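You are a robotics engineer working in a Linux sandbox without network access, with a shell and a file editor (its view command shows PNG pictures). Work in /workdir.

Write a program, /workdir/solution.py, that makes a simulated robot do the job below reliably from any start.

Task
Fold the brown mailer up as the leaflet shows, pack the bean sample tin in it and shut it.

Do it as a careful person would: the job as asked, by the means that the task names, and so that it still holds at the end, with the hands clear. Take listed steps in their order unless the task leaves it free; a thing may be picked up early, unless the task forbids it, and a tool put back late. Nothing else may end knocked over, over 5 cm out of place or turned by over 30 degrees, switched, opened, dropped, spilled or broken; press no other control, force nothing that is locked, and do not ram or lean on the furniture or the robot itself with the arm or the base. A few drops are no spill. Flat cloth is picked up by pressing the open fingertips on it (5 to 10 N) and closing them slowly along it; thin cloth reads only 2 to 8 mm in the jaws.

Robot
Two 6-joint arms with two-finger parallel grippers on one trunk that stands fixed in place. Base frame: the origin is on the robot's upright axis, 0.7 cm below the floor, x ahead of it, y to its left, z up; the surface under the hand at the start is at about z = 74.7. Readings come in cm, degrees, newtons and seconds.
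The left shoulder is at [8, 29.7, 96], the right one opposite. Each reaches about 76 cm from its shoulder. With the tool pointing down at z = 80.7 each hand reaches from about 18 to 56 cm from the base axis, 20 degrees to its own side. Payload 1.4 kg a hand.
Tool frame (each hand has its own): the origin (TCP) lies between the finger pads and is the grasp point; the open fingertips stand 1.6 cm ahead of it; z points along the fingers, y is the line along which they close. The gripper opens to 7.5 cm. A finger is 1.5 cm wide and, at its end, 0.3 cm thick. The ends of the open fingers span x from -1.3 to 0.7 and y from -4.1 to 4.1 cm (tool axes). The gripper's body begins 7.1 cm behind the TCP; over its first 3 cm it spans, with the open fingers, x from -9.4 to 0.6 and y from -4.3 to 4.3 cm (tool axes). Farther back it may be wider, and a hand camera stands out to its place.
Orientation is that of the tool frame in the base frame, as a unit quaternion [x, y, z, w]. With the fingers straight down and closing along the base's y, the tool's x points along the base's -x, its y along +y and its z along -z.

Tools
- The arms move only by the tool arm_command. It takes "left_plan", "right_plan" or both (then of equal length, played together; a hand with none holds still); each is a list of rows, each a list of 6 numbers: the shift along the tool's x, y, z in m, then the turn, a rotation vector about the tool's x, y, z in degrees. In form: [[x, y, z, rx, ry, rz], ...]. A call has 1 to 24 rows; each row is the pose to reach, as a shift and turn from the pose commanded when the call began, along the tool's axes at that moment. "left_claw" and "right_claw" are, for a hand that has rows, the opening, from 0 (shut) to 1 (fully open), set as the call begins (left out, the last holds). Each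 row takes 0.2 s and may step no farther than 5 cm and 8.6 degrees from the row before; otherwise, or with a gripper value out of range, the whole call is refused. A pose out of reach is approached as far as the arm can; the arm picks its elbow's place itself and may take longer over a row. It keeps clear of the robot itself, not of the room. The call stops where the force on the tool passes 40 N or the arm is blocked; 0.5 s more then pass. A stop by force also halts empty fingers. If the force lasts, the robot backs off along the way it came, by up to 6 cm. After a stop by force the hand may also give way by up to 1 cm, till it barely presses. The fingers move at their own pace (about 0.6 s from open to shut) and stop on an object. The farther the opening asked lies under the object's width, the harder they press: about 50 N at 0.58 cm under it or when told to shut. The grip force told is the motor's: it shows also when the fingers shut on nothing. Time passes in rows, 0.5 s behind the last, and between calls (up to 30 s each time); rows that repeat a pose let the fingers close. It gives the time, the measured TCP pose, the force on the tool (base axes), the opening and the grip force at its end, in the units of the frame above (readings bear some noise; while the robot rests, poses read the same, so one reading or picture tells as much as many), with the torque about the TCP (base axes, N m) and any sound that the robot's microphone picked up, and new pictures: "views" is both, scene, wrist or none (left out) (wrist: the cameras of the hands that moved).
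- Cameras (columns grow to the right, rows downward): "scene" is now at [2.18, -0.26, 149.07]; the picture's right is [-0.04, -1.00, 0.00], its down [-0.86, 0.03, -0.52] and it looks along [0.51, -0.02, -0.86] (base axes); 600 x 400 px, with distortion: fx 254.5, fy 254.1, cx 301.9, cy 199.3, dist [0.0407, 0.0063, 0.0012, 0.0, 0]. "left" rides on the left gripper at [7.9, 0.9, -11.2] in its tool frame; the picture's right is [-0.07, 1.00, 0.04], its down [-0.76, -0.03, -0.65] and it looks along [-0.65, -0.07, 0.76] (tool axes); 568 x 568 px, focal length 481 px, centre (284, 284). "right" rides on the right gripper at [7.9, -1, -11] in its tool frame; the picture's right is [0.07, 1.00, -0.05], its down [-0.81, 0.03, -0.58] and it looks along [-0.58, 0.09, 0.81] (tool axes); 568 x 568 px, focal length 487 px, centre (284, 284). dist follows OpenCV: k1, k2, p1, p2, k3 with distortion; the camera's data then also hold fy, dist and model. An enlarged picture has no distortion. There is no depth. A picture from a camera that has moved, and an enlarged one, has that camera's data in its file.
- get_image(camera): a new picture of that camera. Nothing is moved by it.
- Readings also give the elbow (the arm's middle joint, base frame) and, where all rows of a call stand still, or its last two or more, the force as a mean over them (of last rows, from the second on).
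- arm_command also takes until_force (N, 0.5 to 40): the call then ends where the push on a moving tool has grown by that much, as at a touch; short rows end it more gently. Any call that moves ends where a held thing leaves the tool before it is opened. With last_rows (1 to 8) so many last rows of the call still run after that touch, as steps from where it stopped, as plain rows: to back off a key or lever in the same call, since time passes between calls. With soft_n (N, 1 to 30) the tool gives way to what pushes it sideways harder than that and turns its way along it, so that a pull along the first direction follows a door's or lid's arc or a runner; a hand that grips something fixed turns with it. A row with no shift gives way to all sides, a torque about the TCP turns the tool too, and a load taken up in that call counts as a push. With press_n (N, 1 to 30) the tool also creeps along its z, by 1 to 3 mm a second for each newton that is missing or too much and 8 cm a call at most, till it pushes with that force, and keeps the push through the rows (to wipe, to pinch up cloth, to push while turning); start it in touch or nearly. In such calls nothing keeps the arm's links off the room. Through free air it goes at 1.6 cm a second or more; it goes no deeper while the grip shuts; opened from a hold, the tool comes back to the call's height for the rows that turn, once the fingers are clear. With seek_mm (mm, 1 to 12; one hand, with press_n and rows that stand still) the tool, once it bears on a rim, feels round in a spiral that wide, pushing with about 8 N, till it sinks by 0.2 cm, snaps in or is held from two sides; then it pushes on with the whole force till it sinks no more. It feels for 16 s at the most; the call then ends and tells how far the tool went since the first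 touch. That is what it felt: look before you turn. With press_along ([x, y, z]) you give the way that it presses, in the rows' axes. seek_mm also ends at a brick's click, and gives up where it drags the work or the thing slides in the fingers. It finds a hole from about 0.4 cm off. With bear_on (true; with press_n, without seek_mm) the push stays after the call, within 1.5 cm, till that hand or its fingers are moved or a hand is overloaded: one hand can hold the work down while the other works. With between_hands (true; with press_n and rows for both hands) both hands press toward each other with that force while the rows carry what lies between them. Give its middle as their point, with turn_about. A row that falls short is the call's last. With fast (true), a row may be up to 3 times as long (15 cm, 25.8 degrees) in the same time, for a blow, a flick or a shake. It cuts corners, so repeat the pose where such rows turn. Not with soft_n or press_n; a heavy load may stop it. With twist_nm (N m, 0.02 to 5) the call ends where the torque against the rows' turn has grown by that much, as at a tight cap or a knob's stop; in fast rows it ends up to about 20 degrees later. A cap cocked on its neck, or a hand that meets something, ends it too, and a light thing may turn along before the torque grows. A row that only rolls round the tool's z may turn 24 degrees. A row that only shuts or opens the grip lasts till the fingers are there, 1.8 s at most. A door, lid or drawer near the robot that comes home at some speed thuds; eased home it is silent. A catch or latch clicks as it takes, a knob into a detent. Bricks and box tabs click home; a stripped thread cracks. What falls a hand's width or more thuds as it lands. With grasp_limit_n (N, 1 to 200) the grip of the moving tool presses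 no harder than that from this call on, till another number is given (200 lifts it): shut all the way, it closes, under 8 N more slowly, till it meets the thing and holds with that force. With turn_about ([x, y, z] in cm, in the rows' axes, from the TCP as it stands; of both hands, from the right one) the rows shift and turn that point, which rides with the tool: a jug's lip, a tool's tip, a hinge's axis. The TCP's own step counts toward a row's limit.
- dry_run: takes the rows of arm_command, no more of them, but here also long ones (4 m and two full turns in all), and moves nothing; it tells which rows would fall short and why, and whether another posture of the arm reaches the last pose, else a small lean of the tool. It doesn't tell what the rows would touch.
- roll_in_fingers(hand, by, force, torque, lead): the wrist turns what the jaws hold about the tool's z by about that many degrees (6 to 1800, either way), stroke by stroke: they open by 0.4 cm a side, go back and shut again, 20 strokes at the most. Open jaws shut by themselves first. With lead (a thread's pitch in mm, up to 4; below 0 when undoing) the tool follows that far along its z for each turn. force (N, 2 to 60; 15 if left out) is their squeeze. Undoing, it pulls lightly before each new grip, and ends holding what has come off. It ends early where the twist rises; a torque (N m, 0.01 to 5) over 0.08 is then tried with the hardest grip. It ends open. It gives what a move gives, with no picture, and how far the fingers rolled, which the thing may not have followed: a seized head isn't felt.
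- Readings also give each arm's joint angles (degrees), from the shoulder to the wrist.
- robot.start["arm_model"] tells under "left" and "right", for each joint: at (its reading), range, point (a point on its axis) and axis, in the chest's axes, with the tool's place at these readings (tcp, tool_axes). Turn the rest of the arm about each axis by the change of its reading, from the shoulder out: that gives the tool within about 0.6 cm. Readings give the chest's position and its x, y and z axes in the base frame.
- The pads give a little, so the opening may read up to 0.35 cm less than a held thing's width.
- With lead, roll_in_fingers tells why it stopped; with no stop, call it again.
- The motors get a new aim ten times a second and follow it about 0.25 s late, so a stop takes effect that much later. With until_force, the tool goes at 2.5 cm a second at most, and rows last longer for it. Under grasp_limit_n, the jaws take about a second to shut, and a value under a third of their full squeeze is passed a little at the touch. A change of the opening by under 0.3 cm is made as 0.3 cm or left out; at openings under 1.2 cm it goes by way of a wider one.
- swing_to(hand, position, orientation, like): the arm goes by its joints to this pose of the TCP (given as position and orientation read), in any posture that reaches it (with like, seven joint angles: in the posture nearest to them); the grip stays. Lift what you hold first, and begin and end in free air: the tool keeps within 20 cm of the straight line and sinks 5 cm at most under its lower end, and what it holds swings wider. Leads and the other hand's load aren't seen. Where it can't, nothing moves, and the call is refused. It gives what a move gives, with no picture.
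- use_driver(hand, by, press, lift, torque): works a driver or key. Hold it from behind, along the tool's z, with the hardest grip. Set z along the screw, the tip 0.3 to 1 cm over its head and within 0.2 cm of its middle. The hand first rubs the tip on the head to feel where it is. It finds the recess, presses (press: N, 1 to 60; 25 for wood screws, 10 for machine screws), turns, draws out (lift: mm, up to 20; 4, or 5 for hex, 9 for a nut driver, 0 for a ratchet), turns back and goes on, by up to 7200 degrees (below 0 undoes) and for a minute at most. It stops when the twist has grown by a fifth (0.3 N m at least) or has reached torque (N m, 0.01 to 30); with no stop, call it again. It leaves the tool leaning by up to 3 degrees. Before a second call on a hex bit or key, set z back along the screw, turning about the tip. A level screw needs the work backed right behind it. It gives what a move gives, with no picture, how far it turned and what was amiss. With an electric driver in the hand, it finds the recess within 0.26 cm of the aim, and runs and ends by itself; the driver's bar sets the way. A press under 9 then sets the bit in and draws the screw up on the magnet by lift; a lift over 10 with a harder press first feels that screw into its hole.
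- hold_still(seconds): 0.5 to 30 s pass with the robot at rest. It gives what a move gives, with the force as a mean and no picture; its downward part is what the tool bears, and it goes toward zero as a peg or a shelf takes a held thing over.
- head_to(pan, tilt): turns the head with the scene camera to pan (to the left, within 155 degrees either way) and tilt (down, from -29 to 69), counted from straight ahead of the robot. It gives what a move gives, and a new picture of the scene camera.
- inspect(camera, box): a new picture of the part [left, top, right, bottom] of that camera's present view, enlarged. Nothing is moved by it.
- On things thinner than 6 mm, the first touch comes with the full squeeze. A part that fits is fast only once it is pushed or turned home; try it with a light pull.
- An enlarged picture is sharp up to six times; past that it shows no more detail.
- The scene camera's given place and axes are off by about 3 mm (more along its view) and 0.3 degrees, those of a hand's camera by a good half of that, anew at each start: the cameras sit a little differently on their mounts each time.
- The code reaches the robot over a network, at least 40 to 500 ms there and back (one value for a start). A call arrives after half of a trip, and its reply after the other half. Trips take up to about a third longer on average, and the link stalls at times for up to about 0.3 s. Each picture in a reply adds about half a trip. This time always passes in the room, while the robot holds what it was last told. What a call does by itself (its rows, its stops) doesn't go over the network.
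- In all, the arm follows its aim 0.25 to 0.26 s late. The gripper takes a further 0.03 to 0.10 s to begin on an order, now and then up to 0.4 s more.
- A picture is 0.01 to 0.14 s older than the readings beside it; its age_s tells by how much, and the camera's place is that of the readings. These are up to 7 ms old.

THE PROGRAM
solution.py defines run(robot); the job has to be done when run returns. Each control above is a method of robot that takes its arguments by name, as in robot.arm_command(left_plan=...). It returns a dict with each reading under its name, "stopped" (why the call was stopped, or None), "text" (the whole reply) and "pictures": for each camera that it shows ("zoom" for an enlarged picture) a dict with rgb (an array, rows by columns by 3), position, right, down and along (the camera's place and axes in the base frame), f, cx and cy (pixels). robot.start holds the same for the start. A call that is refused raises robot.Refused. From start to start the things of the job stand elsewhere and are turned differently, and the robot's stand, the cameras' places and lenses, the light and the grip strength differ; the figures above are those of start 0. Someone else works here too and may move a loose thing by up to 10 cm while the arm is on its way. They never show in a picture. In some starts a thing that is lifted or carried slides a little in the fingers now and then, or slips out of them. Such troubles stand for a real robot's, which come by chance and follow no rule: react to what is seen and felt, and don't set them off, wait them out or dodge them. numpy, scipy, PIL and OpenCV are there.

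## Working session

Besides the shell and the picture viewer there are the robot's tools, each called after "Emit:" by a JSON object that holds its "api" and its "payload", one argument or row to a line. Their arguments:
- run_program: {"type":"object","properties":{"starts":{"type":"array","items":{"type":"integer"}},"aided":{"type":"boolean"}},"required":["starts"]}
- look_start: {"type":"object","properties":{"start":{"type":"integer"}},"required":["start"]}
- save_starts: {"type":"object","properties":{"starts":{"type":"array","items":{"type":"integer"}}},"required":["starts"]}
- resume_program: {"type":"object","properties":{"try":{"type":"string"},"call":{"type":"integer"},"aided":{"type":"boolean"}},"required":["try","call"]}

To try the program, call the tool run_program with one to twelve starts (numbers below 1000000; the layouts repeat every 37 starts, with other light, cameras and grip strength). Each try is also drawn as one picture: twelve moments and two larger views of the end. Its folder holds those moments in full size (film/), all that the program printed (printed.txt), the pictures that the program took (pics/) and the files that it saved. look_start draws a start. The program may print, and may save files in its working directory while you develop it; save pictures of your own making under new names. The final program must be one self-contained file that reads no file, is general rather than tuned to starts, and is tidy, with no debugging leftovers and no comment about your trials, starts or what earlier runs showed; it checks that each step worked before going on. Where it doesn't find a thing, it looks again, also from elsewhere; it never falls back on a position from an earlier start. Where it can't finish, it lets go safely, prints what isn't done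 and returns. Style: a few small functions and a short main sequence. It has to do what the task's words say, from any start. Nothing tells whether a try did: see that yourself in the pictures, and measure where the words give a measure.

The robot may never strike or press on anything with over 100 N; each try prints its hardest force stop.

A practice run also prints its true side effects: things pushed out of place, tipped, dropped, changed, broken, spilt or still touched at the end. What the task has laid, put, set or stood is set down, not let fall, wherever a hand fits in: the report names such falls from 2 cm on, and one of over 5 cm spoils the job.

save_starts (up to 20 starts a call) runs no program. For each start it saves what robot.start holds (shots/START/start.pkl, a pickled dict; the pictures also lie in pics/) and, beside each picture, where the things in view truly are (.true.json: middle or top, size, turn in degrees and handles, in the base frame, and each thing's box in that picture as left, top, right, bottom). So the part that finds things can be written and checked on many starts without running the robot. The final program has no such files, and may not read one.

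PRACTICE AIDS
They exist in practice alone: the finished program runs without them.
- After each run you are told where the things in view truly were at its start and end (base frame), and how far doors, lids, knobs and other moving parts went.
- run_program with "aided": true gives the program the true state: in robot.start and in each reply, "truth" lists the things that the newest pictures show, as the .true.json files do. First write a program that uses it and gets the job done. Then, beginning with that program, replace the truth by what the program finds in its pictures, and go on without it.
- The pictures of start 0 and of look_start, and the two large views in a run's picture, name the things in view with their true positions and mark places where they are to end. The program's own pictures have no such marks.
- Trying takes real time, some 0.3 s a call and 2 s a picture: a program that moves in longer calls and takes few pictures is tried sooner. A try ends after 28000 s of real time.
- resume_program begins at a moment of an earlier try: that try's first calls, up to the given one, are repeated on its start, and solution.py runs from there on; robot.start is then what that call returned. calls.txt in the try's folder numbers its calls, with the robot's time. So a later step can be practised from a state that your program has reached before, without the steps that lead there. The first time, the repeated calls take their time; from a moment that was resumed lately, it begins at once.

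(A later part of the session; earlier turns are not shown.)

```bash
cd /workdir; W=130 ./ft 109 18 | grep -v 'plan'
```

```text
from 107_start18/c418 .16483018743459843
## 418 lid 0s
## 418 hold the ears 0s
 423 notch l tip [-4.9 5 6.9] err [.7 -.6 1] m21 front=92 back=60 LbackE=102 
 424 notch l tip [-5.1 3.3 6] err [.5 -.9 0] m21 back=75 LbackE=96 
 425 notch l tip [-5.5 1.4 5.2] err [.1 -1.3 -.5] m20 back=92 LbackE=92 
 426 notch l tip [-5.5 1.5 5.1] err [.1 .1 -0] m20 
 427 notch l tip [-5.5 -.3 4.4] err [-.1 -.1 -.1] m19 back=90 
 428 notch l tip [-5.4 -.3 4.2] err [-.1 -.1 -.2] m19 
 429 notch l tip [-5.5 -.1 4.5] err [-.1 .1 0] m19 
 430 notch l tip [-5.5 -.5 4] err [-.2 -.3 -.4] m19 
 433 alone l tip [-5.2 -.5 4.2] err [.1 -.3 -.2] m19 back=89 
 LOOK 0 moved [0 0 .1] LfrontE=95 
 444 top r tip [1.1 10.7 16.9] err [.1 -.1 -.3] m67 lid=-20 LbackE=95 
 LOOK 1 moved [-.1 0 .4] lid=-7 
## 448 roll 143s
 458 up r tip [12.2 -1.9 7.7] err [-.2 .1 .3] m43 Router=90 Rtop=4 
 459 push r tip [11.4 -2.3 7.5] err [-.3 -.3 .1] m43 Rtop=13 Rinner=9 
 460 push r tip [10.7 -2.2 7.2] err [-.5 -.2 -0] m43 Rtop=27 
 461 push r tip [10 -2.2 6.5] err [-.4 -.2 -.2] m44 Rtop=52 
 462 push r tip [9.9 -2.2 5.9] err [-.2 -.2 -.3] m47 Rtop=68 Rinner=15 
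 467 out r tip [13.2 -2.3 5.4] err [-.5 -.3 .3] m48 Router=65 Rtop=100 Rinner=6 
 468 creased r tip [16.8 -2.1 6.5] err [-.1 -.1 -0] m47 Router=51 Rtop=54 Rinner=2 
 473 push r tip [9 -1.1 6.6] err [0 -.1 .4] m47 Router=90 Rtop=60 
 474 push r tip [8.4 -1.1 6.1] err [-.1 -.1 -0] m53 Rtop=69 Rinner=10 
 475 push r tip [8.3 -1 5.8] err [0 0 0] m61 Rtop=73 Rinner=20 
 476 push r tip [8.5 -.8 3.4] err [-.7 -.3 -.1] m69 back=88 Rinner=55 LfrontE=98 
 477 around r tip [8.9 1.4 1.7] err [-.9 -1.1 -.1] m51 front=91 Rinner=74 
 >> the left forearm leant on something, up to 5 N
 478 drawn .68 l tip [-5 -.5 4.3] err [.3 0 .1] m19 back=90 Rtop=78 Rinner=69 
 >> the left forearm leant on something, up to 9 N
 479 shut .84 r tip [10.5 2.2 1.9] err [0 -.3 .1] m50 Rtop=68 Rinner=112 RfrontE=90 
 >> the left forearm leant on something, up to 8 N
 481 cycle 1.06 91.1 89.6 90.3 69.4 109.3 clicks 0
 >> heard: click, click
 483 cycle 1.10 91.1 89.6 90.2 91.4 87.9 clicks 2
 >> the left forearm leant on something, up to 10 N
 >> the left forearm leant on something, up to 10 N
 >> the left forearm leant on something, up to 9 N
 487 off 3.00 91.1 89.6 89.6 91.4 87.9 clicks 2
 >> the left forearm leant on something, up to 7 N
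 LOOK 2 moved [.1 .1 .5] front=90 Rtop=91 Rinner=88 LfrontE=93 
```

```bash
cd /workdir && wc -l m*.py xd.py x6.py && cat mk && cat x6.py && cat m9_main.py
```

```text
   148 m1_geom.py
   159 m2_motion.py
   129 m3_model.py
   222 m4_vision.py
   109 m4_wision.py
   168 m5_bench.py
   268 m6_skills.py
   155 m6_tidy.py
   297 m7_steps.py
   125 m8_shut.py
   194 m9_main.py
     8 mo.py
    27 model0.py
    17 mont.py
   116 xd.py
     3 x6.py
  2145 total
#!/bin/sh
cd /workdir; cat m[1-9]_*.py xd.py "$@" > solution.py
def main(robot):
    b=Bench(Count(robot));L,R=b.arms
    make_room(b);raise_walls(b);fold_sides(b);pack(b);shut(b)


# ---------------------------------------------------------------- the job

def look(bench):
    """Take the free hands out of the way and see how the mailer stands."""
    bench.park(*(arm for arm in bench.arms if arm is not bench.holder))
    if bench.holder and not bench.held:
        let_go(bench)
        bench.park(*bench.arms)
    loose = [name for name in NAMES[1:] if name not in bench.locked]
    arms = np.vstack([arm.balls(arm.pose()) for arm in bench.arms])
    for gaze in GAZES:
        guess, pic = bench.mailer, bench.look_close(bench.mailer.world(7 * V), 62)
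        score = likeness(pic, bench.palette, arms)
        found = checked(bench, pic, fit_mailer(score, guess, bench.last_folds, loose), score)
        if score(found) < 150:
            bench.look_wide(*gaze)
            continue
        bench.mailer, bench.last_folds = found, dict(found.folds)
        if norm(found.place[:2] - guess.place[:2]) < 2.5:
            return
    raise Failed('the mailer was not found')


def back_off(bench, arm):
    """Set down the tin if the hand has it, open the fingers unless they are shut, and draw them out."""
    if len(arm.load) and abs(arm.gap - TIN[1]) < .5:
        bench.move({arm: [shifted(arm.pose(), (bench.mailer.place[2] - arm.pose().p[2]) * Z)]}, .5, until_force=10)
    arm.load, pose = NOTHING, arm.pose()
    bench.move({arm: [pose] * 3}, gap=max(5, arm.gap + 1) * (arm.gap > .1))
    bench.move({arm: [shifted(pose, up * Z - 7 * pose.R[:, 2]) for up in (0, 3)]}, 1.5)


def recover(bench):
    """Let go of everything, and take both hands away."""
    for _ in range(3):
        try:
            for arm in sorted(bench.arms, key=lambda arm: arm is bench.holder):
                if arm is bench.holder:
                    let_go(bench)
                elif len(arm.load) or .1 < arm.gap < 1.2 or bench.room(arm, arm.pose(), bench.things()) < 3:
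                    back_off(bench, arm)
            bench.park(*bench.arms)
            return
        except (Failed, bench.robot.Refused) as trouble:
            print('While letting go:', trouble)


def ensure(bench, aim, done, step, tries=3, check=look, needed=True):
    """Do a step and check it, again and again till its aim is reached."""
    for _ in range(tries):
        if done():
            return
        begin(bench, aim)
        try:
            step()
            check(bench)
        except (Failed, bench.robot.Refused) as trouble:
            print(f'Trying to {aim}: {trouble}')
            recover(bench)
            check(bench)
    if needed and not done():
        raise Failed(f'could not {aim}')


def bring_mailer(bench, place, slack, **options):
    """Drag the mailer towards its station till it is within the slack of this place."""
    ensure(bench, 'turn the mailer to face the robot', lambda: all(abs(bench.mailer.place - place) < slack),
           lambda: drag_mailer(bench), needed=False, **options)


def straighten(bench):
    if not bench.held:
        bring_mailer(bench, np.clip(BEST_STATION, bench.station - 1, bench.station + 1), (2, 3, 9, 5.5), tries=2)


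def fold(bench, name, low, step, *args, high=125, held=None, unless=lambda: False, **options):
    def attempt():
        if held:
            holding(bench, *held)
        straighten(bench)
        step(bench, *args)
    ensure(bench, f'fold the {name}', lambda: unless() or low < bench.mailer.folds[name] < high, attempt, **options)


def clear_station(bench):
    """Get the tin out of the way of the blank and of the hands."""
    def aside(place):
        return ball_gap(tin_balls(place), keep_out)
    there = Mailer(bench.station)
    keep_out = np.vstack([*(Mailer(place).footprint()[::2] for place in blank_path(bench, bench.fence)[2:]),
                          there.footprint() + [0, 0, 0, 1.5], placed(there, RIGHT_HAND_ROOM)])
    print('station', bench.station, 'blank', bench.mailer.place, 'tin', bench.tin, 'edge %.0f %.0f' % (atan(*bench.edge[0][1::-1, 0]), bench.edge[1][0]))
    ensure(bench, 'slide the tin aside', lambda: aside(bench.tin) > -.5, lambda: slide_tin(bench, aside), 9, find_both)


def make_room(bench):
    survey(bench)
    for arm in bench.arms:
        calibrate(bench, arm, 5)
    bench.station = choose_station(bench)
    clear_station(bench)
    bring_mailer(bench, bench.station, (.8, 1.2, 9, 2.2), tries=6, check=find_blank)
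    find_blank(bench, 1.5)
    for arm in bench.arms:
        calibrate(bench, arm, 11)


def raise_walls(bench):
    def attempt():
        straighten(bench)
        fold(bench, 'left front ear', 22, lift_ear, unless=lambda: bench.mailer.folds['front'] > 14, tries=4)
        fold(bench, 'front', 25, lift_front)
        fold(bench, 'back', 22, crease_back, *bench.near_and_far(), tries=1, needed=False)
        fold(bench, 'back', 22, lay_base, tries=1)
        straighten(bench)
        raise_back(bench)
    ensure(bench, 'raise the front and back wall', lambda: bench.mailer.folds['back'] > 58, attempt, 4)


def holding(bench, arm, what):
    """See to it that this hand holds the front wall, the ears or the finished side."""
    def take():
        if what == 'ears':
            holding(bench, bench.right, 'front')
        elif bench.holder:
            let_go(bench)
            look(bench)
        straighten(bench)
        {'front': pinch_front, 'ears': hold_ears, 'side': pinch_side, 'ridge': hold_ridge}[what](bench, arm)
    ensure(bench, f'hold the {what}', lambda: (bench.holder, bench.held) == (arm, what), take, 2)


def lock_side(bench, arm, held):
    holding(bench, bench.other(arm), held)
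    begin(bench, 'roll')
    folds, (outer, strip, inner) = bench.mailer.folds, family(arm.name + ' outer')
    bend = folds[strip] + folds[inner]
    if bend < 42:
        crease_top(bench, arm)
        roll_side(bench, arm)
    elif bend + folds[outer] < 235:
        folds.update({strip: 52, inner: bend - 52})
        roll_side(bench, arm)
    else:
        reach(bench, arm, shifted(astride(arm), 7 * Z - 3 * V), 4.4)
        stroke(bench, arm, [astride(arm)])
    squeeze_side(bench, arm)
    let_go(bench)


def fold_right_side(bench):
    left, right = bench.arms
    for arm in right, left:
        for wall in 'back', 'front':
            fold(bench, f'{arm.name} {wall} ear', 70, fold_ear, arm, wall, held=(bench.other(arm), 'front'))
        fold(bench, 'right outer', 32, raise_side, right, held=(left, 'front'))
    fold(bench, 'lid', -30, lean_lid, high=-4, held=(left, 'ears'))
    lock_side(bench, right, 'ears')


def fold_left_side(bench):
    left, right = bench.arms
    for wall in 'back', 'front':
        fold(bench, f'left {wall} ear', 70, fold_ear, left, wall, held=(right, 'side'))
    fold(bench, 'left outer', 32, raise_side, left, held=(right, 'side'))
    lock_side(bench, left, 'side')


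def fold_sides(bench):
    ensure(bench, 'lock the right wall', lambda: 'right top' in bench.locked, lambda: fold_right_side(bench))
    ensure(bench, 'lock the left wall', lambda: 'left top' in bench.locked, lambda: fold_left_side(bench))


def pack(bench):
    def check(bench):
        look(bench)
        find_tin(bench)
    find_tin(bench)
    ensure(bench, 'pack the tin', lambda: norm(bench.mailer.local(bench.tin[:3])) < 5, lambda: pack_tin(bench), 7, check)
    bench.packed, bench.tin = bench.mailer.local(bench.tin[:3]), None


def shut(bench):
    for arm in bench.arms[::-1]:
        fold(bench, arm.name + ' wing', 80, fold_wing, arm)
    holder, arm = bench.near_and_far()
    fold(bench, 'tuck', 25, fold_tuck, arm, held=(holder, 'ridge'))
    fold(bench, 'lid', 15, lower_lid, arm, held=(holder, 'ridge'))
    fold(bench, 'lid', 68, tuck_in, arm, held=(holder, 'ridge'))
    recover(bench)
    bench.mailer.folds['lid'] = 80
    fold(bench, 'lid', 86, press_lid, holder)
```

```bash
cd /workdir && cat m7_steps.py
```

```text
# ---------------------------------------------------------------- front wall and back wall

def settled(angle):
    """Where a crease comes to rest after it was folded so far."""
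    return .55 * angle - 3


def overfold(bench, name, usual):
    """How far to fold a crease so that it rests square: as usual, or by as much more as it fell short before."""
    bench.tops[name] = min(176, bench.tops[name] + (89 - bench.mailer.folds[name]) / .6 * (bench.mailer.folds[name] > 65)
                           if name in bench.tops else usual)
    return bench.tops[name]


def wedge(bench, arm, entry, way):
    """Slide the leaning fingers under a lifted flap as far as its root, and lift what it hangs on."""
    reach(bench, arm, shifted(entry, 2 * Z - .5 * U))
    stroke(bench, arm, [shifted(entry, NIL, -Z), shifted(between(entry, way[0], 5)[1], NIL, 3 * U - Z),
                        shifted(way[0], NIL, 4 * U - Z)], .7)
    note(bench, 'under', arm)
    follow(bench, arm, [shifted(pose, NIL, pose.force + (1 + .5 * pose.force[2]) * U) for pose in way[1:]], V + Z)
    note(bench, 'lifted', arm)


def lift_ear(bench):
    edge = Edge('left front ear', (-16.65, -9.3), axes(slant(0, 5), -V), 7, 1.5)
    hold(bench, bench.right, product((2, 4, 6), (-2, 0, 2)), [prying(bench.mailer, edge, a) for a in range(0, 70, 10)], 24)
    bench.mailer.folds[edge.panel] = settled(pry(bench, bench.left, edge, 55))


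def lift_front(bench):
    R = turn(-10 * Z) @ axes(slant(-54, 3), -V)
    way = [pushing(bench.mailer, 'front', a, (-9.6, -11.3, -min(.5, a / 20)), turn(-.5 * min(a, 56) * U) @ R, 7 * min(1, a / 14))
           for a in (*range(0, 65, 8), 64)]
    hold(bench, bench.right, product((0, 2), (0, 2)), way, 24, bench.mailer.swept('front', 75))
    wedge(bench, bench.left, shifted(way[0], -7.5 * U), way)
    stroke(bench, bench.left, eased(way[:2:-1]) + [shifted(way[2], NIL), shifted(way[2], -8 * U)])
    bench.mailer.folds['front'] = settled(70)


def front_grip(arm, angle, lean=20):
    """The pose that pinches the front wall and holds it at this angle, and the mailer down by it."""
    R = turn((90 - angle) * U)
    return Pose(R @ [(lean / 9 - 9) * arm.side, 0, 3] - HALF_DEPTH * V, R @ axes(slant(-lean * arm.side), -arm.side * U), -16 * Z)


def to_front(bench, arm, lean):
    """The way to the front wall, as it leans: above it, with the open fingers round it, and pinching it."""
    rest = bench.mailer.folds['front']
    angle = np.clip(rest + 18, 60, 90)
    grip = shifted(front_grip(arm, angle, lean), NIL)
    around = shifted(grip, max(0, WALL * sin(angle - rest) - 1.3) * turn((90 - angle) * U) @ -V)
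    clear = backed(around, 4.2 / cos(lean))
    return [shifted(clear, 1.5 * Z), clear, around, grip]


def take_front(bench, arm, lean=20):
    above, *down, grip = to_front(bench, arm, lean)
    reach(bench, arm, above, 5)
    stroke(bench, arm, down)
    note(bench, 'around', arm)
    pinch(bench, arm, grip, CARD)


def tipped(pose, pivot, by, force=NIL):
    return Pose(pivot + (pose.p - pivot) @ turn(by).T, turn(by) @ pose.R, turn(by) @ force)


def crease_back(bench, holder, arm):
    """Hold the back wall flat and tilt the base up by the front wall, so that afterwards the lid stays lifted."""
    def tilting(lean):
        return [tipped(front_grip(arm, 60 - tilt / 2, lean), HALF_DEPTH * V, -tilt * U, min(2.4, tilt / 5) * Z)
                for tilt in np.linspace(0, 80, 8)]

    def leaving(lean):
        clear = shifted(front_grip(arm, 60, lean), -1.5 * V - .6 * Z)
        return [clear, backed(clear, 6.5), shifted(backed(clear, 6.5), 4 * Z)]
    mailer, s = bench.mailer, arm.side
    lean = first_good((30, 38, 22, 45, 14), lambda lean:
                      leeway(bench, arm, to_front(bench, arm, lean) + tilting(lean) + leaving(lean)))
    way = tilting(lean)
    print('  lean', lean, np.array([leeway(bench, arm, part) for part in (to_front(bench, arm, lean), way, leaving(lean))]))
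    card = Pose(np.vstack([mailer.folded(name, COVER[name]) for name in set(PANELS) - set(family('back'))]), np.eye(3))
    swept = np.vstack([mailer.world(tipped(card, HALF_DEPTH * V, -tilt * U).p) for tilt in (40, 55, 70, 84)])
    hold(bench, holder, product((6 * s, 8.5 * s), (9, 10)), way, 18, np.insert(swept, 3, CARD, 1))
    take_front(bench, arm, lean)
    with suppress(Failed):
        follow(bench, arm, way[1:])
    note(bench, 'top', arm)
    top = np.argmin([norm(mailer.world(pose.p) - arm.pose().p) for pose in way])
    stroke(bench, arm, [shifted(pose, NIL) for pose in way[max(3, top):2:-1]], 2)
    bench.holder, bench.grip, mailer.folds['back'] = None, None, 31
    withdraw(bench, holder, Z + s * U, 3 * Z + 7 * s * U)
    bench.park(holder)
    stroke(bench, arm, [shifted(pose, NIL) for pose in way[2::-1]], 2)
    stroke(bench, arm, [shifted(front_grip(arm, angle, lean), NIL, -8 * Z) for angle in (60, 75, 90, 90, 75, 60)])
    stroke(bench, arm, way[:1], gap=5)
    stroke(bench, arm, leaving(lean), 1.5)
    note(bench, 'left', arm)
    mailer.folds['front'] = 40


def lay_base(bench):
    """Press the base down, in case the mailer has rocked over on to its lid."""
    low = tip((3, 0, 1), slant(15, 10))
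    reach(bench, bench.right, shifted(low, 13 * Z))
    stroke(bench, bench.right, [low, shifted(low, 8 * Z)])
    bench.mailer.folds.update(front=40, back=31)


def raise_back(bench):
    plan = plan_sweep(bench, bench.right, 'back', (4, 21, 0), 142, 72, 2.4, 'lid', {'lid': 2.5}, (12.5, 22, 0))
    hold(bench, bench.left, [(-16.2, 0), (-19, 0)], plan.way, 22, bench.mailer.swept('back', 155))
    sweep(bench, bench.right, plan)


# ---------------------------------------------------------------- ears and side walls

FINGER_EDGE, NOTCH_PUSH = np.array([-3.1, 0, -3.2]), U / 6 - Z


def pinch_front(bench, arm):
    """Hold the front wall upright, and the mailer down by it."""
    take_front(bench, arm)
    stroke(bench, arm, [front_grip(arm, 90)])
    bench.holder, bench.grip, bench.held, bench.mailer.folds['front'] = arm, front_grip(arm, 90), 'front', 90
    note(bench, 'upright', arm)


def fold_ear(bench, arm, wall):
    name, s = f'{arm.name} {wall} ear', -arm.side
    how = (dict(spot=(14.5 * s, 9.1, 0), start=(15.6 * s, 10.8, 0), give={'back': .9}) if wall == 'back'
           else dict(spot=(14.5 * s, -9.6, 0)))
    sweep(bench, arm, plan_sweep(bench, arm, name, top=overfold(bench, name, 165), rest=90, force=2.2, **how))


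def hold_ears(bench, arm):
    """Lay the fingers' slanted edges in the notch between the left ears, and so hold both long walls upright."""
    mailer, R = bench.mailer, turn(-7 * Z) @ axes(slant(-36, 7), U)

    def bearing(back, spot, force):
        point = mailer.bent('back', back).folded('left back ear', np.array([*spot, CARD / 2]))
        return Pose(point - 1.5 * V - R @ FINGER_EDGE, R, force * NOTCH_PUSH)
    way = [bearing(back, (-13.7, 12.5), push) for back, push in zip(np.linspace(mailer.folds['back'], 92, 4), (3, 5, 7, 9))]
    grip = bearing(92, (-15.3, 11.9), 22)
    reach(bench, arm, shifted(way[0], 3.5 * Z - 3 * V - 2 * U), 1.2)
    bench.grip = front_grip(bench.holder, 93)
    stroke(bench, arm, [shifted(way[0], 1.2 * Z)])
    arm.contact = FINGER_EDGE
    for pose in way + [shifted(grip, NIL, push * NOTCH_PUSH + along * V) for push, along in ((12, -5), (18, -7), (18, 8), (22, 0))]:
        stroke(bench, arm, [pose], .5)
        note(bench, 'notch', arm)
    let_go(bench, True)
    bench.holder, bench.grip, bench.held = arm, grip._replace(p=mailer.local(arm.pose().p)), 'ears'
    mailer.folds.update(front=90, back=90)
    note(bench, 'alone', arm)


def lean_lid(bench):
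    """Bend the lid back a little, so that its wings are out of the inner walls' way."""
    sweep(bench, bench.right, plan_sweep(bench, bench.right, 'lid', (1, 24.5, CARD), -22, -9, 2.4))


def pinch_side(bench, arm):
    """Hold the mailer down by its finished right wall."""
    grip = tip((10.5, -1.3, 2.5), slant(0, 20), -V, -18 * Z)
    reach(bench, arm, backed(grip), 4)
    stroke(bench, arm, [shifted(grip, NIL)])
    pinch(bench, arm, shifted(grip, NIL), 1)
    stroke(bench, arm, [grip])
    bench.holder, bench.grip, bench.held = arm, grip, 'side'
    note(bench, 'side %.2f' % arm.gap, arm)


def raise_side(bench, arm):
    """Tip the mailer up by the wall that is held, put the fingers under the side's flap, and fold that up."""
    def lifting(lean, front, spot):
        way = [touching(mailer.bent(outer, wall).bent(inner, mailer.folds[inner] + 14), inner, (spot * s, -2, 0),
                        axes(slant(lean * s, front), -V), 1.7)[0] for wall in np.linspace(12, 90, 8)]
        return [shifted(way[0], (26.8 * s - way[0].p[0]) * U), *way]
    s, mailer, holder, (outer, _, inner) = -arm.side, bench.mailer, bench.holder, family(arm.name + ' outer')
    level, before = front_grip(holder, 90) if bench.held == 'front' else bench.grip, holder.pose().p
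    outside, *way = first_good(starmap(lifting, ((52, 15, 21), (50, 24, 21.2), (45, 30, 21.6), (38, 32, 22))),
                               lambda way: leeway(bench, arm, way[:2]))
    print('  lifting', outside.R[:, 2], leeway(bench, arm, [outside]))
    reach(bench, arm, shifted(outside, Z))
    bench.grip = shifted(tipped(level, level.p, -8 * s * V), 2.5 * Z, Z)
    stroke(bench, arm, [outside, shifted(way[0], NIL)], .7)
    note(bench, 'under', arm)
    for bench.grip in shifted(level, NIL, -2 * Z), level:
        stroke(bench, arm, way[:1], .7)
    mailer.place[:2] += (holder.pose().p - before)[:2]
    note(bench, 'lowered', arm)
    if bench.held == 'front':
        bench.grip, mailer.folds['front'] = front_grip(holder, 82), 82
    follow(bench, arm, way[1:])
    note(bench, 'top', arm)
    stroke(bench, arm, [shifted(pose, NIL) for pose in way[:1:-1]] + [shifted(way[1], 5 * s * U)], 1.5)
    mailer.folds[outer] = settled(90)


PALM_EDGE = np.array([.3, 0, -8.7])


def straddling(mailer, arm, wall, top, lean, spot=(19.7, -2), gap=4.2):
    """The pose with one finger on this spot of the inner wall and the other outside, and that finger's place."""
    s, (outer, strip, inner) = -arm.side, family(arm.name + ' outer')
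    state = mailer.bent(outer, wall).bent(strip, top).bent(inner, mailer.folds[inner] + 10 * (top > mailer.folds[strip] + 4))
    finger = state.folded(inner, np.array([spot[0] * s, spot[1], -.1]))
    return tip(finger + gap / 2 * (s * cos(lean) * U - sin(lean) * Z), slant(lean * s, 24)), finger


def creasing(mailer, arm, wall, top, lean, moments, *where):
    """The straddling pose whose push gives these moments at the outer wall's foot and at its top."""
    pose, finger = straddling(mailer, arm, wall, top, lean, *where)
    outer, strip, _ = family(arm.name + ' outer')
    levers = [np.cross(arm.side * V, finger - mailer.bent(outer, wall).folded(name, PANELS[name].hinge)) for name in (outer, strip)]
    return shifted(pose, NIL, np.linalg.solve([*levers, V], [*moments, 0]))


def crease_top(bench, arm):
    """Stand the outer wall up, bend its top crease over the ears, and fold that further while the wall leans out."""
    s, mailer, (outer, strip, _) = -arm.side, bench.mailer, family(arm.name + ' outer')
    rest = mailer.folds[outer]
    way = [shifted(straddling(mailer, arm, wall, mailer.folds[strip] + 2, 50)[0], NIL,
                   np.interp(wall, [rest, 90], [0, 2.5]) * mailer.bent(outer, wall).ways(outer)[1])
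           for wall in np.linspace(max(26, rest - 12), 90, 7)]
    over = [shifted(straddling(mailer, arm, 90, top, lean)[0], NIL, -force * (s * cos(dip) * U + sin(dip) * Z))
            for top, lean, dip, force in ((8, 50, 22, 5), (22, 48, 36, 8), (45, 45, 56, 8.5), (64, 38, 72, 9))]
    reach(bench, arm, shifted(way[0], 6 * s * U), 4.2)
    stroke(bench, arm, way[:1])
    follow(bench, arm, way[1:] + way[-1:])
    note(bench, 'up', arm)
    push_through(bench, arm, over, 2.3)
    follow(bench, arm, [creasing(mailer, arm, wall, top, 30, (foot, 23)) for wall, top, foot in
                        ((82, 80, 8), (72, 90, -3), (65, 96, -8), (60, 100, -12), (56, 103, -14), (52, 105, -15), (52, 105, -16))],
           U, until=lambda finger: abs(finger[0]) > 13.2)
    note(bench, 'out', arm)
    stroke(bench, arm, [creasing(mailer, arm, 50, top, 30, (0, moment)) for top, moment in ((85, 10), (60, 0), (35, 0))])
    mailer.folds.update({outer: 47, strip: settled(106)})
    note(bench, 'creased', arm)


def astride(arm):
    """The pose with a finger on either side of a double wall and the palm just over it."""
    return tip((-10.5 * arm.side, 2.5, 1.8), slant(0, 48), -V)


def roll_side(bench, arm):
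    """Stand the outer wall up with one finger, and with the other roll the inner wall over the ears into the box."""
    def rolling(height, lean, inward, down):
        return tip(((11 - 2.9 * cos(lean)) * s, -1, height + 2.9 * sin(lean)), slant(lean * s, 24), -V, (-inward * s, 0, -down))
    s, mailer = -arm.side, bench.mailer
    rest, strip, _ = (mailer.folds[name] for name in family(arm.name + ' outer'))
    way = [creasing(mailer, arm, wall, top, lean, moments, (21.3, -1), 5.8) for wall, top, lean, *moments in
           ((rest, strip - 25, 40, 0, 0), (rest, strip, 48, 0, 0), (60, strip + 6, 52, 9, 4), (75, strip + 10, 52, 19, 5))]
    if norm(mailer.local(arm.pose().p) - way[0].p) > 5:
        reach(bench, arm, backed(way[0], 4), 5.8)
    stroke(bench, arm, way[:1], gap=5.8)
    follow(bench, arm, way[1:], U)
    push_through(bench, arm, [rolling(4.1, 46, 4.5, 0), rolling(4.6, 33, 3, 3)], 1.8)
    push_through(bench, arm, [rolling(4.9, 18, 1.5, 6), tip((9.2 * s, -.5, 3.5), slant(0, 26), -V, -3 * Z)], 2.7)
    stroke(bench, arm, [shifted(astride(arm), -.7 * s * U)], .5, gap=4.4)
    note(bench, 'around', arm)


def squeeze_side(bench, arm):
    """Squeeze the double wall, bear on it with the palm, and ease the fingers till the tabs drop into their slots."""
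    pressing, clicks, walls = shifted(astride(arm), -.6 * Z, -20 * Z), bench.clicks, family(arm.name + ' outer')
    if bench.held == 'ears':
        bench.move({bench.holder: [bench.holder.goal] * 5}, gap=.65)
        note(bench, 'drawn %.2f' % bench.holder.gap, bench.holder)
    stroke(bench, arm, [astride(arm)] * 4, gap=.6, grasp_limit_n=200)
    note(bench, 'shut %.2f' % arm.gap, arm)
    bench.mailer.folds.update(dict.fromkeys(walls, 90))
    arm.contact = PALM_EDGE
    for gap, push in (1.02, 16), (1.09, 14), (.95, 22), (1.05, 12), (1.14, 24), (.98, 10), (.91, 22), (1.05, 16):
        if bench.held == 'ears':
            bench.grip = bench.grip._replace(force=push * NOTCH_PUSH)
        try:
            stroke(bench, arm, [pressing] * 2, gap=.6)
            stroke(bench, arm, [pressing] * 7, gap=gap)
        except Failed:
            pressing = pressing._replace(force=.75 * pressing.force)
        state(bench, 'cycle', arm)
        if bench.clicks > clicks:
            bench.locked |= {'front', 'back', arm.name + ' front ear', arm.name + ' back ear', *walls}
            bench.mailer.folds.update(dict.fromkeys(bench.locked, 90))
            with suppress(Failed):
                stroke(bench, arm, [pressing] * 4, gap=1.5)
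            break
    stroke(bench, arm, [astride(arm)])
    stroke(bench, arm, [astride(arm)], gap=3)
    withdraw(bench, arm, 6 * Z - 3 * V)
    state(bench, 'off', arm)
```

```bash
cd /workdir && cat xd.py && cat m2_motion.py
```

```text
# ---- dev helpers
import pickle, time, os
np.set_printoptions(precision=1, suppress=True, linewidth=200)
_take = Rig.take
def take(self, reply):
    for l in reply['text'].split('\n'):
        if not l.startswith(('t:', 'left_', 'right_', 'chest', 'head', 'stops so')) and 'joints allow' not in l and 'pics/' not in l: print('  >>', l[:300])
    track(self, reply.get('truth'))
    return _take(self, reply)
Rig.take = take
class Count:
    def __init__(s, robot, n=0): s.r, s.n, s.start, s.Refused = robot, n, robot.start, robot.Refused
    def __getattr__(s, k):
        def f(**kw):
            r = getattr(s.r, k)(**kw); s.n += 1; return r
        return f
def short(n): return n.replace('brown mailer', '').replace(' wall', '').replace('lid wing', 'wing').replace(' flap', '').strip()
def true_place(truth):
    T = {short(t['name']): t for t in truth}; m = T.get('')
    if m is None: return None
    A = [(0, 0)]; B = [m['centre'][:2]]
    for n in ('front', 'back', 'left outer', 'right outer'):
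        if n in T: A += [PANELS[n].hinge[:2]]; B += [T[n]['pivot'][:2]]
    A = np.array(A) @ [1, 1j]; B = np.array(B) @ [1, 1j]
    a = np.angle(((B - B.mean()) * np.conj(A - A.mean())).sum() + 10 * np.exp(1j * np.radians(m['yaw']))); o = B.mean() - A.mean() * np.exp(1j * a)
    return np.array([o.real, o.imag, m['centre'][2], np.degrees(a), m['tilt']])
SHOTS = []
USE_TRUTH = False
QUIET = True
def track(b, T):
    if not T: return
    if not hasattr(b, 'tf'): b.tf = dict.fromkeys(PANELS, 0.); b.tp = None; b.shown = dict(b.tf)
    b.fresh = set()
    for t in T:
        if 'now' in t and short(t['name']) in PANELS: b.tf[short(t['name'])] = t['now']; b.fresh.add(short(t['name']))
    p = true_place(T)
    if p is not None and (b.tp is None or len(b.fresh) > 4 or norm(p - b.tp) > .7): b.tp = p
def changes(b):
    o = ''
    for n, v in b.tf.items():
        if abs(v - b.shown[n]) > (.7 if n in ('front', 'back') and v > 84 else 2.5): o += '%s=%.0f ' % (sh(n), v); b.shown[n] = v
    return o
def sh(n): return n.replace('left ', 'L').replace('right ', 'R').replace(' ear', 'E')
_print = print
def print(*a, **k):
    with open('full.txt', 'a') as f: _print(*a, **k, file=f)
    if not QUIET or str(a[0]).startswith(('EXC', 'Not', 'END')): _print(*a, **k)
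def note(b, tag='', arm=None):
    if not hasattr(b, 'bias'): return
    o = ''
    if arm: o += '%s tip %s err %s m%d ' % (arm.name[0], b.mailer.local(arm.pose().p), b.mailer.local(arm.pose().p) - b.mailer.local(arm.goal.p), arm.angles_for(arm.goal)[1])
    d = b.tp[:4] + b.bias - b.mailer.place
    if norm(d[:3]) > .3 or abs(d[3]) > 1 or b.tp[4]: o += 'MOVED %s tilt %d ' % (d, b.tp[4])
    print('  ', b.robot.n, tag, o + changes(b))
def trace(b, arm, extra):
    if not hasattr(b, 'bias'): return
    keep = dict(b.shown); note(b, '~ x%s' % extra, arm); b.shown = keep
def checked(b, pic, seen, score):
    if not hasattr(b, 'bias'):
        SHOTS.append((b.robot.n, pic, None, None, np.vstack([a.balls(a.pose()) for a in b.arms]), b.mailer.place, dict(b.mailer.folds), set(b.locked)))
        print('  SEE', len(SHOTS) - 1, seen.place, ' '.join('%s=%.0f' % (sh(n), v) for n, v in seen.folds.items() if abs(v) > 4 and n not in b.locked)); return seen
    track(b, b.seen.get('truth')); tr = Mailer(b.tp[:4] + b.bias, b.tf); tr.place[2] = seen.place[2]
    SHOTS.append((b.robot.n, pic, tr.place.copy(), dict(b.tf), np.vstack([a.balls(a.pose()) for a in b.arms]), b.mailer.place, dict(b.mailer.folds), set(b.locked))); pic['palette'] = b.palette; pic['before'] = dict(b.last_folds)
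    print('  LOOK', len(SHOTS) - 1, 'moved', (tr.place - b.mailer.place)[[0, 1, 3]], changes(b), '| vision %.0f' % score(seen), (seen.place - tr.place)[[0, 1, 3]],
          ' '.join('%s %.0f/%.0f' % (sh(n), seen.folds[n], v) for n, v in b.tf.items() if abs(seen.folds[n] - v) > 4.5 and n not in b.locked))
    tr.folds.update(dict.fromkeys(b.locked, 90))
    return tr if USE_TRUTH else seen
AIMS = []
def begin(b, aim):
    AIMS.append(aim)
    if len(AIMS) > 60 or (AIMS[-7:] == [aim] * 7 and aim.startswith(('fold', 'raise'))): raise KeyError('dev stop at ' + aim)
    if hasattr(b, 'tf') and not hasattr(b, 'bias') and aim.startswith('fold'): b.bias = b.mailer.place - b.tp[:4]; print('bias', b.bias)
    print('##', b.robot.n, aim, '%.0fs' % (time.time() - T0)); save(b, 'c%d' % b.robot.n)
T0 = time.time()
def save(b, name):
    r = b.robot; b.robot = None; st = dict(b.__dict__); st['arms'] = [{**a.__dict__, 'views': []} for a in b.arms]; st['holder'] = b.holder and b.holder.name; st['seen'] = None; st['mailer'] = b.mailer.__dict__; del st['left'], st['right']
    pickle.dump((r.n, st), open(name + '.ck', 'wb')) if False else open(name + '.ck', 'wb').write(pickle.dumps((r.n, plain(st)))); b.robot = r
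def plain(x):
    if isinstance(x, Pose): return ('POSE', *x)
    if isinstance(x, dict): return {k: plain(v) for k, v in x.items()}
    if isinstance(x, list): return [plain(v) for v in x]
    return x
def restore(robot, *paths):
    def off(path):
        st = pickle.load(open('/workdir/runs/' + path + '.ck', 'rb'))[1]['reply']
        return sum(norm(np.subtract(st[k + '_position'], robot.start[k + '_position'])) for k in ('left', 'right')) + abs(st['t'] - robot.start['t']) / 5
    path = min(paths, key=off); print('from', path, off(path))
    n, st = pickle.load(open('/workdir/runs/' + path + '.ck', 'rb')); b = Bench(Count(robot, n))
    for a, d in zip(b.arms, st.pop('arms')): a.__dict__.update({k: Pose(*v[1:]) if isinstance(v, tuple) else v for k, v in d.items()})
    b.mailer.__dict__.update(st.pop('mailer')); del st['robot']; b.__dict__.update(st)
    if b.grip is not None: b.grip = Pose(*b.grip[1:]); b.holder = getattr(b, b.holder); b.held = b.held or ('front' if b.grip.p[1] < -5 else None)
    return b
def run(robot):
    try: main(robot)
    except Exception as e:
        import traceback; print('EXC', repr(e), [(f.name, f.lineno) for f in traceback.extract_tb(e.__traceback__)][1:])
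    print('END %.0fs' % (time.time() - T0)); robot.head_to(pan=-150, tilt=-25)
    pickle.dump(SHOTS, open('shots.pkl', 'wb')); pickle.dump(LOG, open('log.pkl', 'wb'))
_send = Rig.send
def send(self, commands, options):
    n = max(map(len, commands.values())); P = [commands.get(a, [a.command] * n) for a in self.arms]
    g = [ball_gap(self.left.balls(l), self.right.balls(r)) for l, r in zip(*P)]; k = int(np.argmin(g))
    if g[k] < 1:
        A, B = self.left.balls(P[0][k]), self.right.balls(P[1][k]); G = cdist(A[:, :3], B[:, :3]) - A[:, 3:] - B[:, 3]
        print('  ARMS %.1f' % g[k], *np.unravel_index(G.argmin(), G.shape))
    for a in commands:
        q, m = min((inverse(a.side, *c[:2]) for c in commands[a]), key=lambda t: t[1])
        if m < 1: print('  LIMIT', a.name, q)
    ok = _send(self, commands, options)
    for a in commands: LOG.append((a.side, ok, a.q, inverse(a.side, *commands[a][-1][:2])[0], commands[a][-1].force, self.reply[a.name + '_ft_force'], self.reply[a.name + '_torque'], a.pose().p - a.goal.p))
    return ok
LOG = []
Rig.send = send
def state(b,tag,arm):
    if hasattr(b,'tf'): print('  ',b.robot.n,tag,'%.2f'%arm.gap,' '.join('%s%.1f'%('' if n in b.fresh else '?',b.tf[n]) for n in ['front','back',*family(arm.name+' outer')]),'clicks',b.clicks)

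STIFFNESS = np.radians([80, 80, 80, 10, 10, 10]) * 100
FRICTION = np.array([.42, 1.65, 1.0, 1.4, 1.1, 1.0])
PLAY, FLEX = np.array([.16, .1, 0, .15, .22, .33]), .06
USUAL_ERRORS = -.45 * np.isin(np.arange(24), (8, 9))
ERROR_SPREAD = np.repeat([2.5, 2.5, .3, .3, .6, .2, .15, .2], 3)
MID_JOINTS = np.array([25, 35, 75, 65, 90, 0])


class Arm:
    """One soft arm: where it truly is, and what to command so that it gets to a pose."""

    def __init__(self, name, side, reading):
        self.name, self.side = name, side
        self.errors, self.friction, self.sag = USUAL_ERRORS, FRICTION, np.zeros(6)
        self.load, self.contact, self.unsure = NOTHING, NIL, False
        self.take(reading)
        self.command = self.read
        self.goal = self.pose()

    def take(self, reading):
        R = Rotation.from_quat(reading[self.name + '_orientation']).as_matrix()
        self.read = Pose(reading[self.name + '_position'] + TCP_TO_TIP * R[:, 2], R)
        self.gap = reading[self.name + '_finger_gap']
        self.q = inverse(self.side, *self.read[:2])[0]

    def dead_band(self, q):
        return self.friction * [1, np.clip(.6 + .65 * sin(q[1]), .5, 1.3), 1, 1, 1, 1]

    def lag(self):
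        return inverse(self.side, *self.command[:2])[0] - self.q + self.sag

    def link_angles(self):
        free = np.clip(self.lag(), -FRICTION, FRICTION)
        return self.q - PLAY * free / FRICTION - FLEX * (self.lag() - free)

    def corrected(self, q, errors):
        """The true pose at these angles; errors are joint zeros, joint gains, the shoulder's shift and tilt."""
        p, R = forward(self.side, q + errors[:6] + errors[6:12] * (q - MID_JOINTS) / 50)[:2]
        tilt = turn(errors[15:18])
        return Pose(tilt @ (p - shoulder(self.side)) + shoulder(self.side) + errors[12:15], tilt @ R)

    def pose(self):
        return self.corrected(self.link_angles(), self.errors)

    def angles_for(self, pose):
        back, root = turn(-self.errors[15:18]), shoulder(self.side)
        q, margin = inverse(self.side, back @ (pose.p - self.errors[12:15] - root) + root, back @ pose.R)
        return q - self.errors[:6] - self.errors[6:12] * (q - MID_JOINTS) / 50, margin

    def balls(self, pose, gap=None):
        load = np.column_stack([pose.p + self.load[:, :3] @ pose.R.T, self.load[:, 3]])
        return np.vstack([arm_balls(self.side, inverse(self.side, *pose[:2])[0], self.gap if gap is None else gap), load])

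    def body(self):
        """The arm's balls where it is and where it is told to be, with a wide berth round the forearm."""
        balls = np.vstack([self.balls(self.pose()), self.balls(self.command)])
        return balls + (balls > 4) * [0, 0, 0, 5]

    def learn_friction(self, rests):
        """Fit each joint's friction and sag to how far it trailed its command at these rests."""
        bands = np.array([self.dead_band(q) * np.sign(lag) * (abs(lag) > .4 * self.dead_band(q)) for q, lag in rests])
        lags = np.array([lag for _, lag in rests]) * (bands != 0)
        terms = [np.column_stack([band, band != 0]) for band in bands.T]
        scale, bias = np.transpose([np.linalg.solve(A.T @ A + np.eye(2), A.T @ extra)
                                    for A, extra in zip(terms, (lags - bands).T)])
        self.friction, self.sag = self.friction * (1 + scale), self.sag - bias

    def strain(self, q, force):
        p, R, places, spins = forward(self.side, q)
        return np.cross(spins, p + R @ self.contact - places) @ force / STIFFNESS

    def commands(self, path):
        """Poses to command along a path: each joint leads by its friction and by the force wanted."""
        last, way, found = None, np.zeros(6), []
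        for pose in path:
            q = self.angles_for(pose)[0]
            strain = self.strain(q, pose.force)
            q = q + FLEX * strain
            way, last = way if last is None else np.clip(.7 * way + (q - last) / .08, -1, 1), q
            lead = way * self.dead_band(q) + strain
            q = np.clip(q + lead + PLAY * np.clip(lead / FRICTION, -1, 1) - self.sag, JOINT_LOW, JOINT_HIGH)
            found.append(Pose(*forward(self.side, q)[:2], pose.force))
        return found

    def rows(self, commands):
        p, R, _ = self.command
        return [[*((R.T @ (c.p - TCP_TO_TIP * c.R[:, 2] - p) + TCP_TO_TIP * Z) / 100).tolist(),
                 *turn_of(R.T @ c.R).tolist()] for c in commands]


def in_rows(aims):
    """The aims for one or both arms after the first, with steps between them no longer than a row may be."""
    rows = aims[:1]
    for aim in aims[1:]:
        count = max(step_count(a, b, 4.6, 8.4) for a, b in zip(rows[-1], aim))
        rows += zip(*(between(a, b, count) for a, b in zip(rows[-1], aim)))
    return rows[1:]


class Rig:
    """The robot with both arms."""

    def __init__(self, robot):
        self.robot = robot
        self.arms = self.left, self.right = Arm('left', 1, robot.start), Arm('right', -1, robot.start)
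        self.reply, self.clicks = robot.start, 0

    def take(self, reply):
        self.reply = reply
        self.clicks += sum(line.count('click') for line in reply['text'].split('\n') if 'heard' in line)
        for arm in self.arms:
            arm.take(reply)
        return reply

    def move(self, ways, step=2.5, gap=None, **options):
        """Lead each arm of ways through its poses, in step with the other. False if they were stopped."""
        paths = {arm: [arm.goal if arm.goal.force.any() else arm.pose()] for arm in ways}
        for k in range(max(map(len, ways.values()))):
            goals = {arm: way[min(k, len(way) - 1)] for arm, way in ways.items()}
            count = max(step_count(paths[arm][-1], goals[arm], step, 2 + 1.5 * step) for arm in ways)
            for arm in ways:
                paths[arm] += between(paths[arm][-1], goals[arm], count)
                arm.goal = goals[arm]
        for path in paths.values():
            path.insert(-1, between(*path[-2:], 4)[2])
        aims = list(zip(*(arm.commands(paths[arm])[1:] for arm in ways)))
        if gap is not None:
            options[next(iter(ways)).name + '_claw'] = min(1., gap / 7.5)
        while aims:
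            aims = in_rows([[arm.command for arm in ways]] + aims)
            if self.send(dict(zip(ways, zip(*aims[:24]))), options):
                aims = aims[24:]
            elif (slip := re.search(r'row (\d+).*left the tool', self.reply['text'])) and not any(len(arm.load) for arm in ways):
                aims = aims[int(slip[1]) - 1:]
            else:
                return False
        return True

    def send(self, commands, options):
        plans = {arm.name + '_plan': arm.rows(poses) for arm, poses in commands.items()}
        reply = self.take(self.robot.arm_command(**plans, **options))
        short = re.search(r'(\w+) hand out of reach.*?row (\d+)', reply['text'])
        for arm, poses in commands.items():
            arm.command = poses[int(short[2]) - 1 if short else -1]
        if not (reply['stopped'] or short):
            return True
        for arm in self.arms:
            arm.command, arm.unsure = arm.read if reply['stopped'] or short[1] == arm.name else arm.command, True
        return False

    def swing(self, arm, q):
        """Go to these joint angles through free air; after that the commanded pose is known for sure."""
        pose = Pose(*forward(arm.side, q)[:2])
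        self.take(self.robot.swing_to(hand=arm.name, position=(pose.p - TCP_TO_TIP * pose.R[:, 2]).tolist(),
                                      orientation=Rotation.from_matrix(pose.R).as_quat().tolist(),
                                      like=np.insert(q, 2, 0).tolist()))
        arm.command, arm.goal, arm.unsure = pose, arm.pose(), False
```

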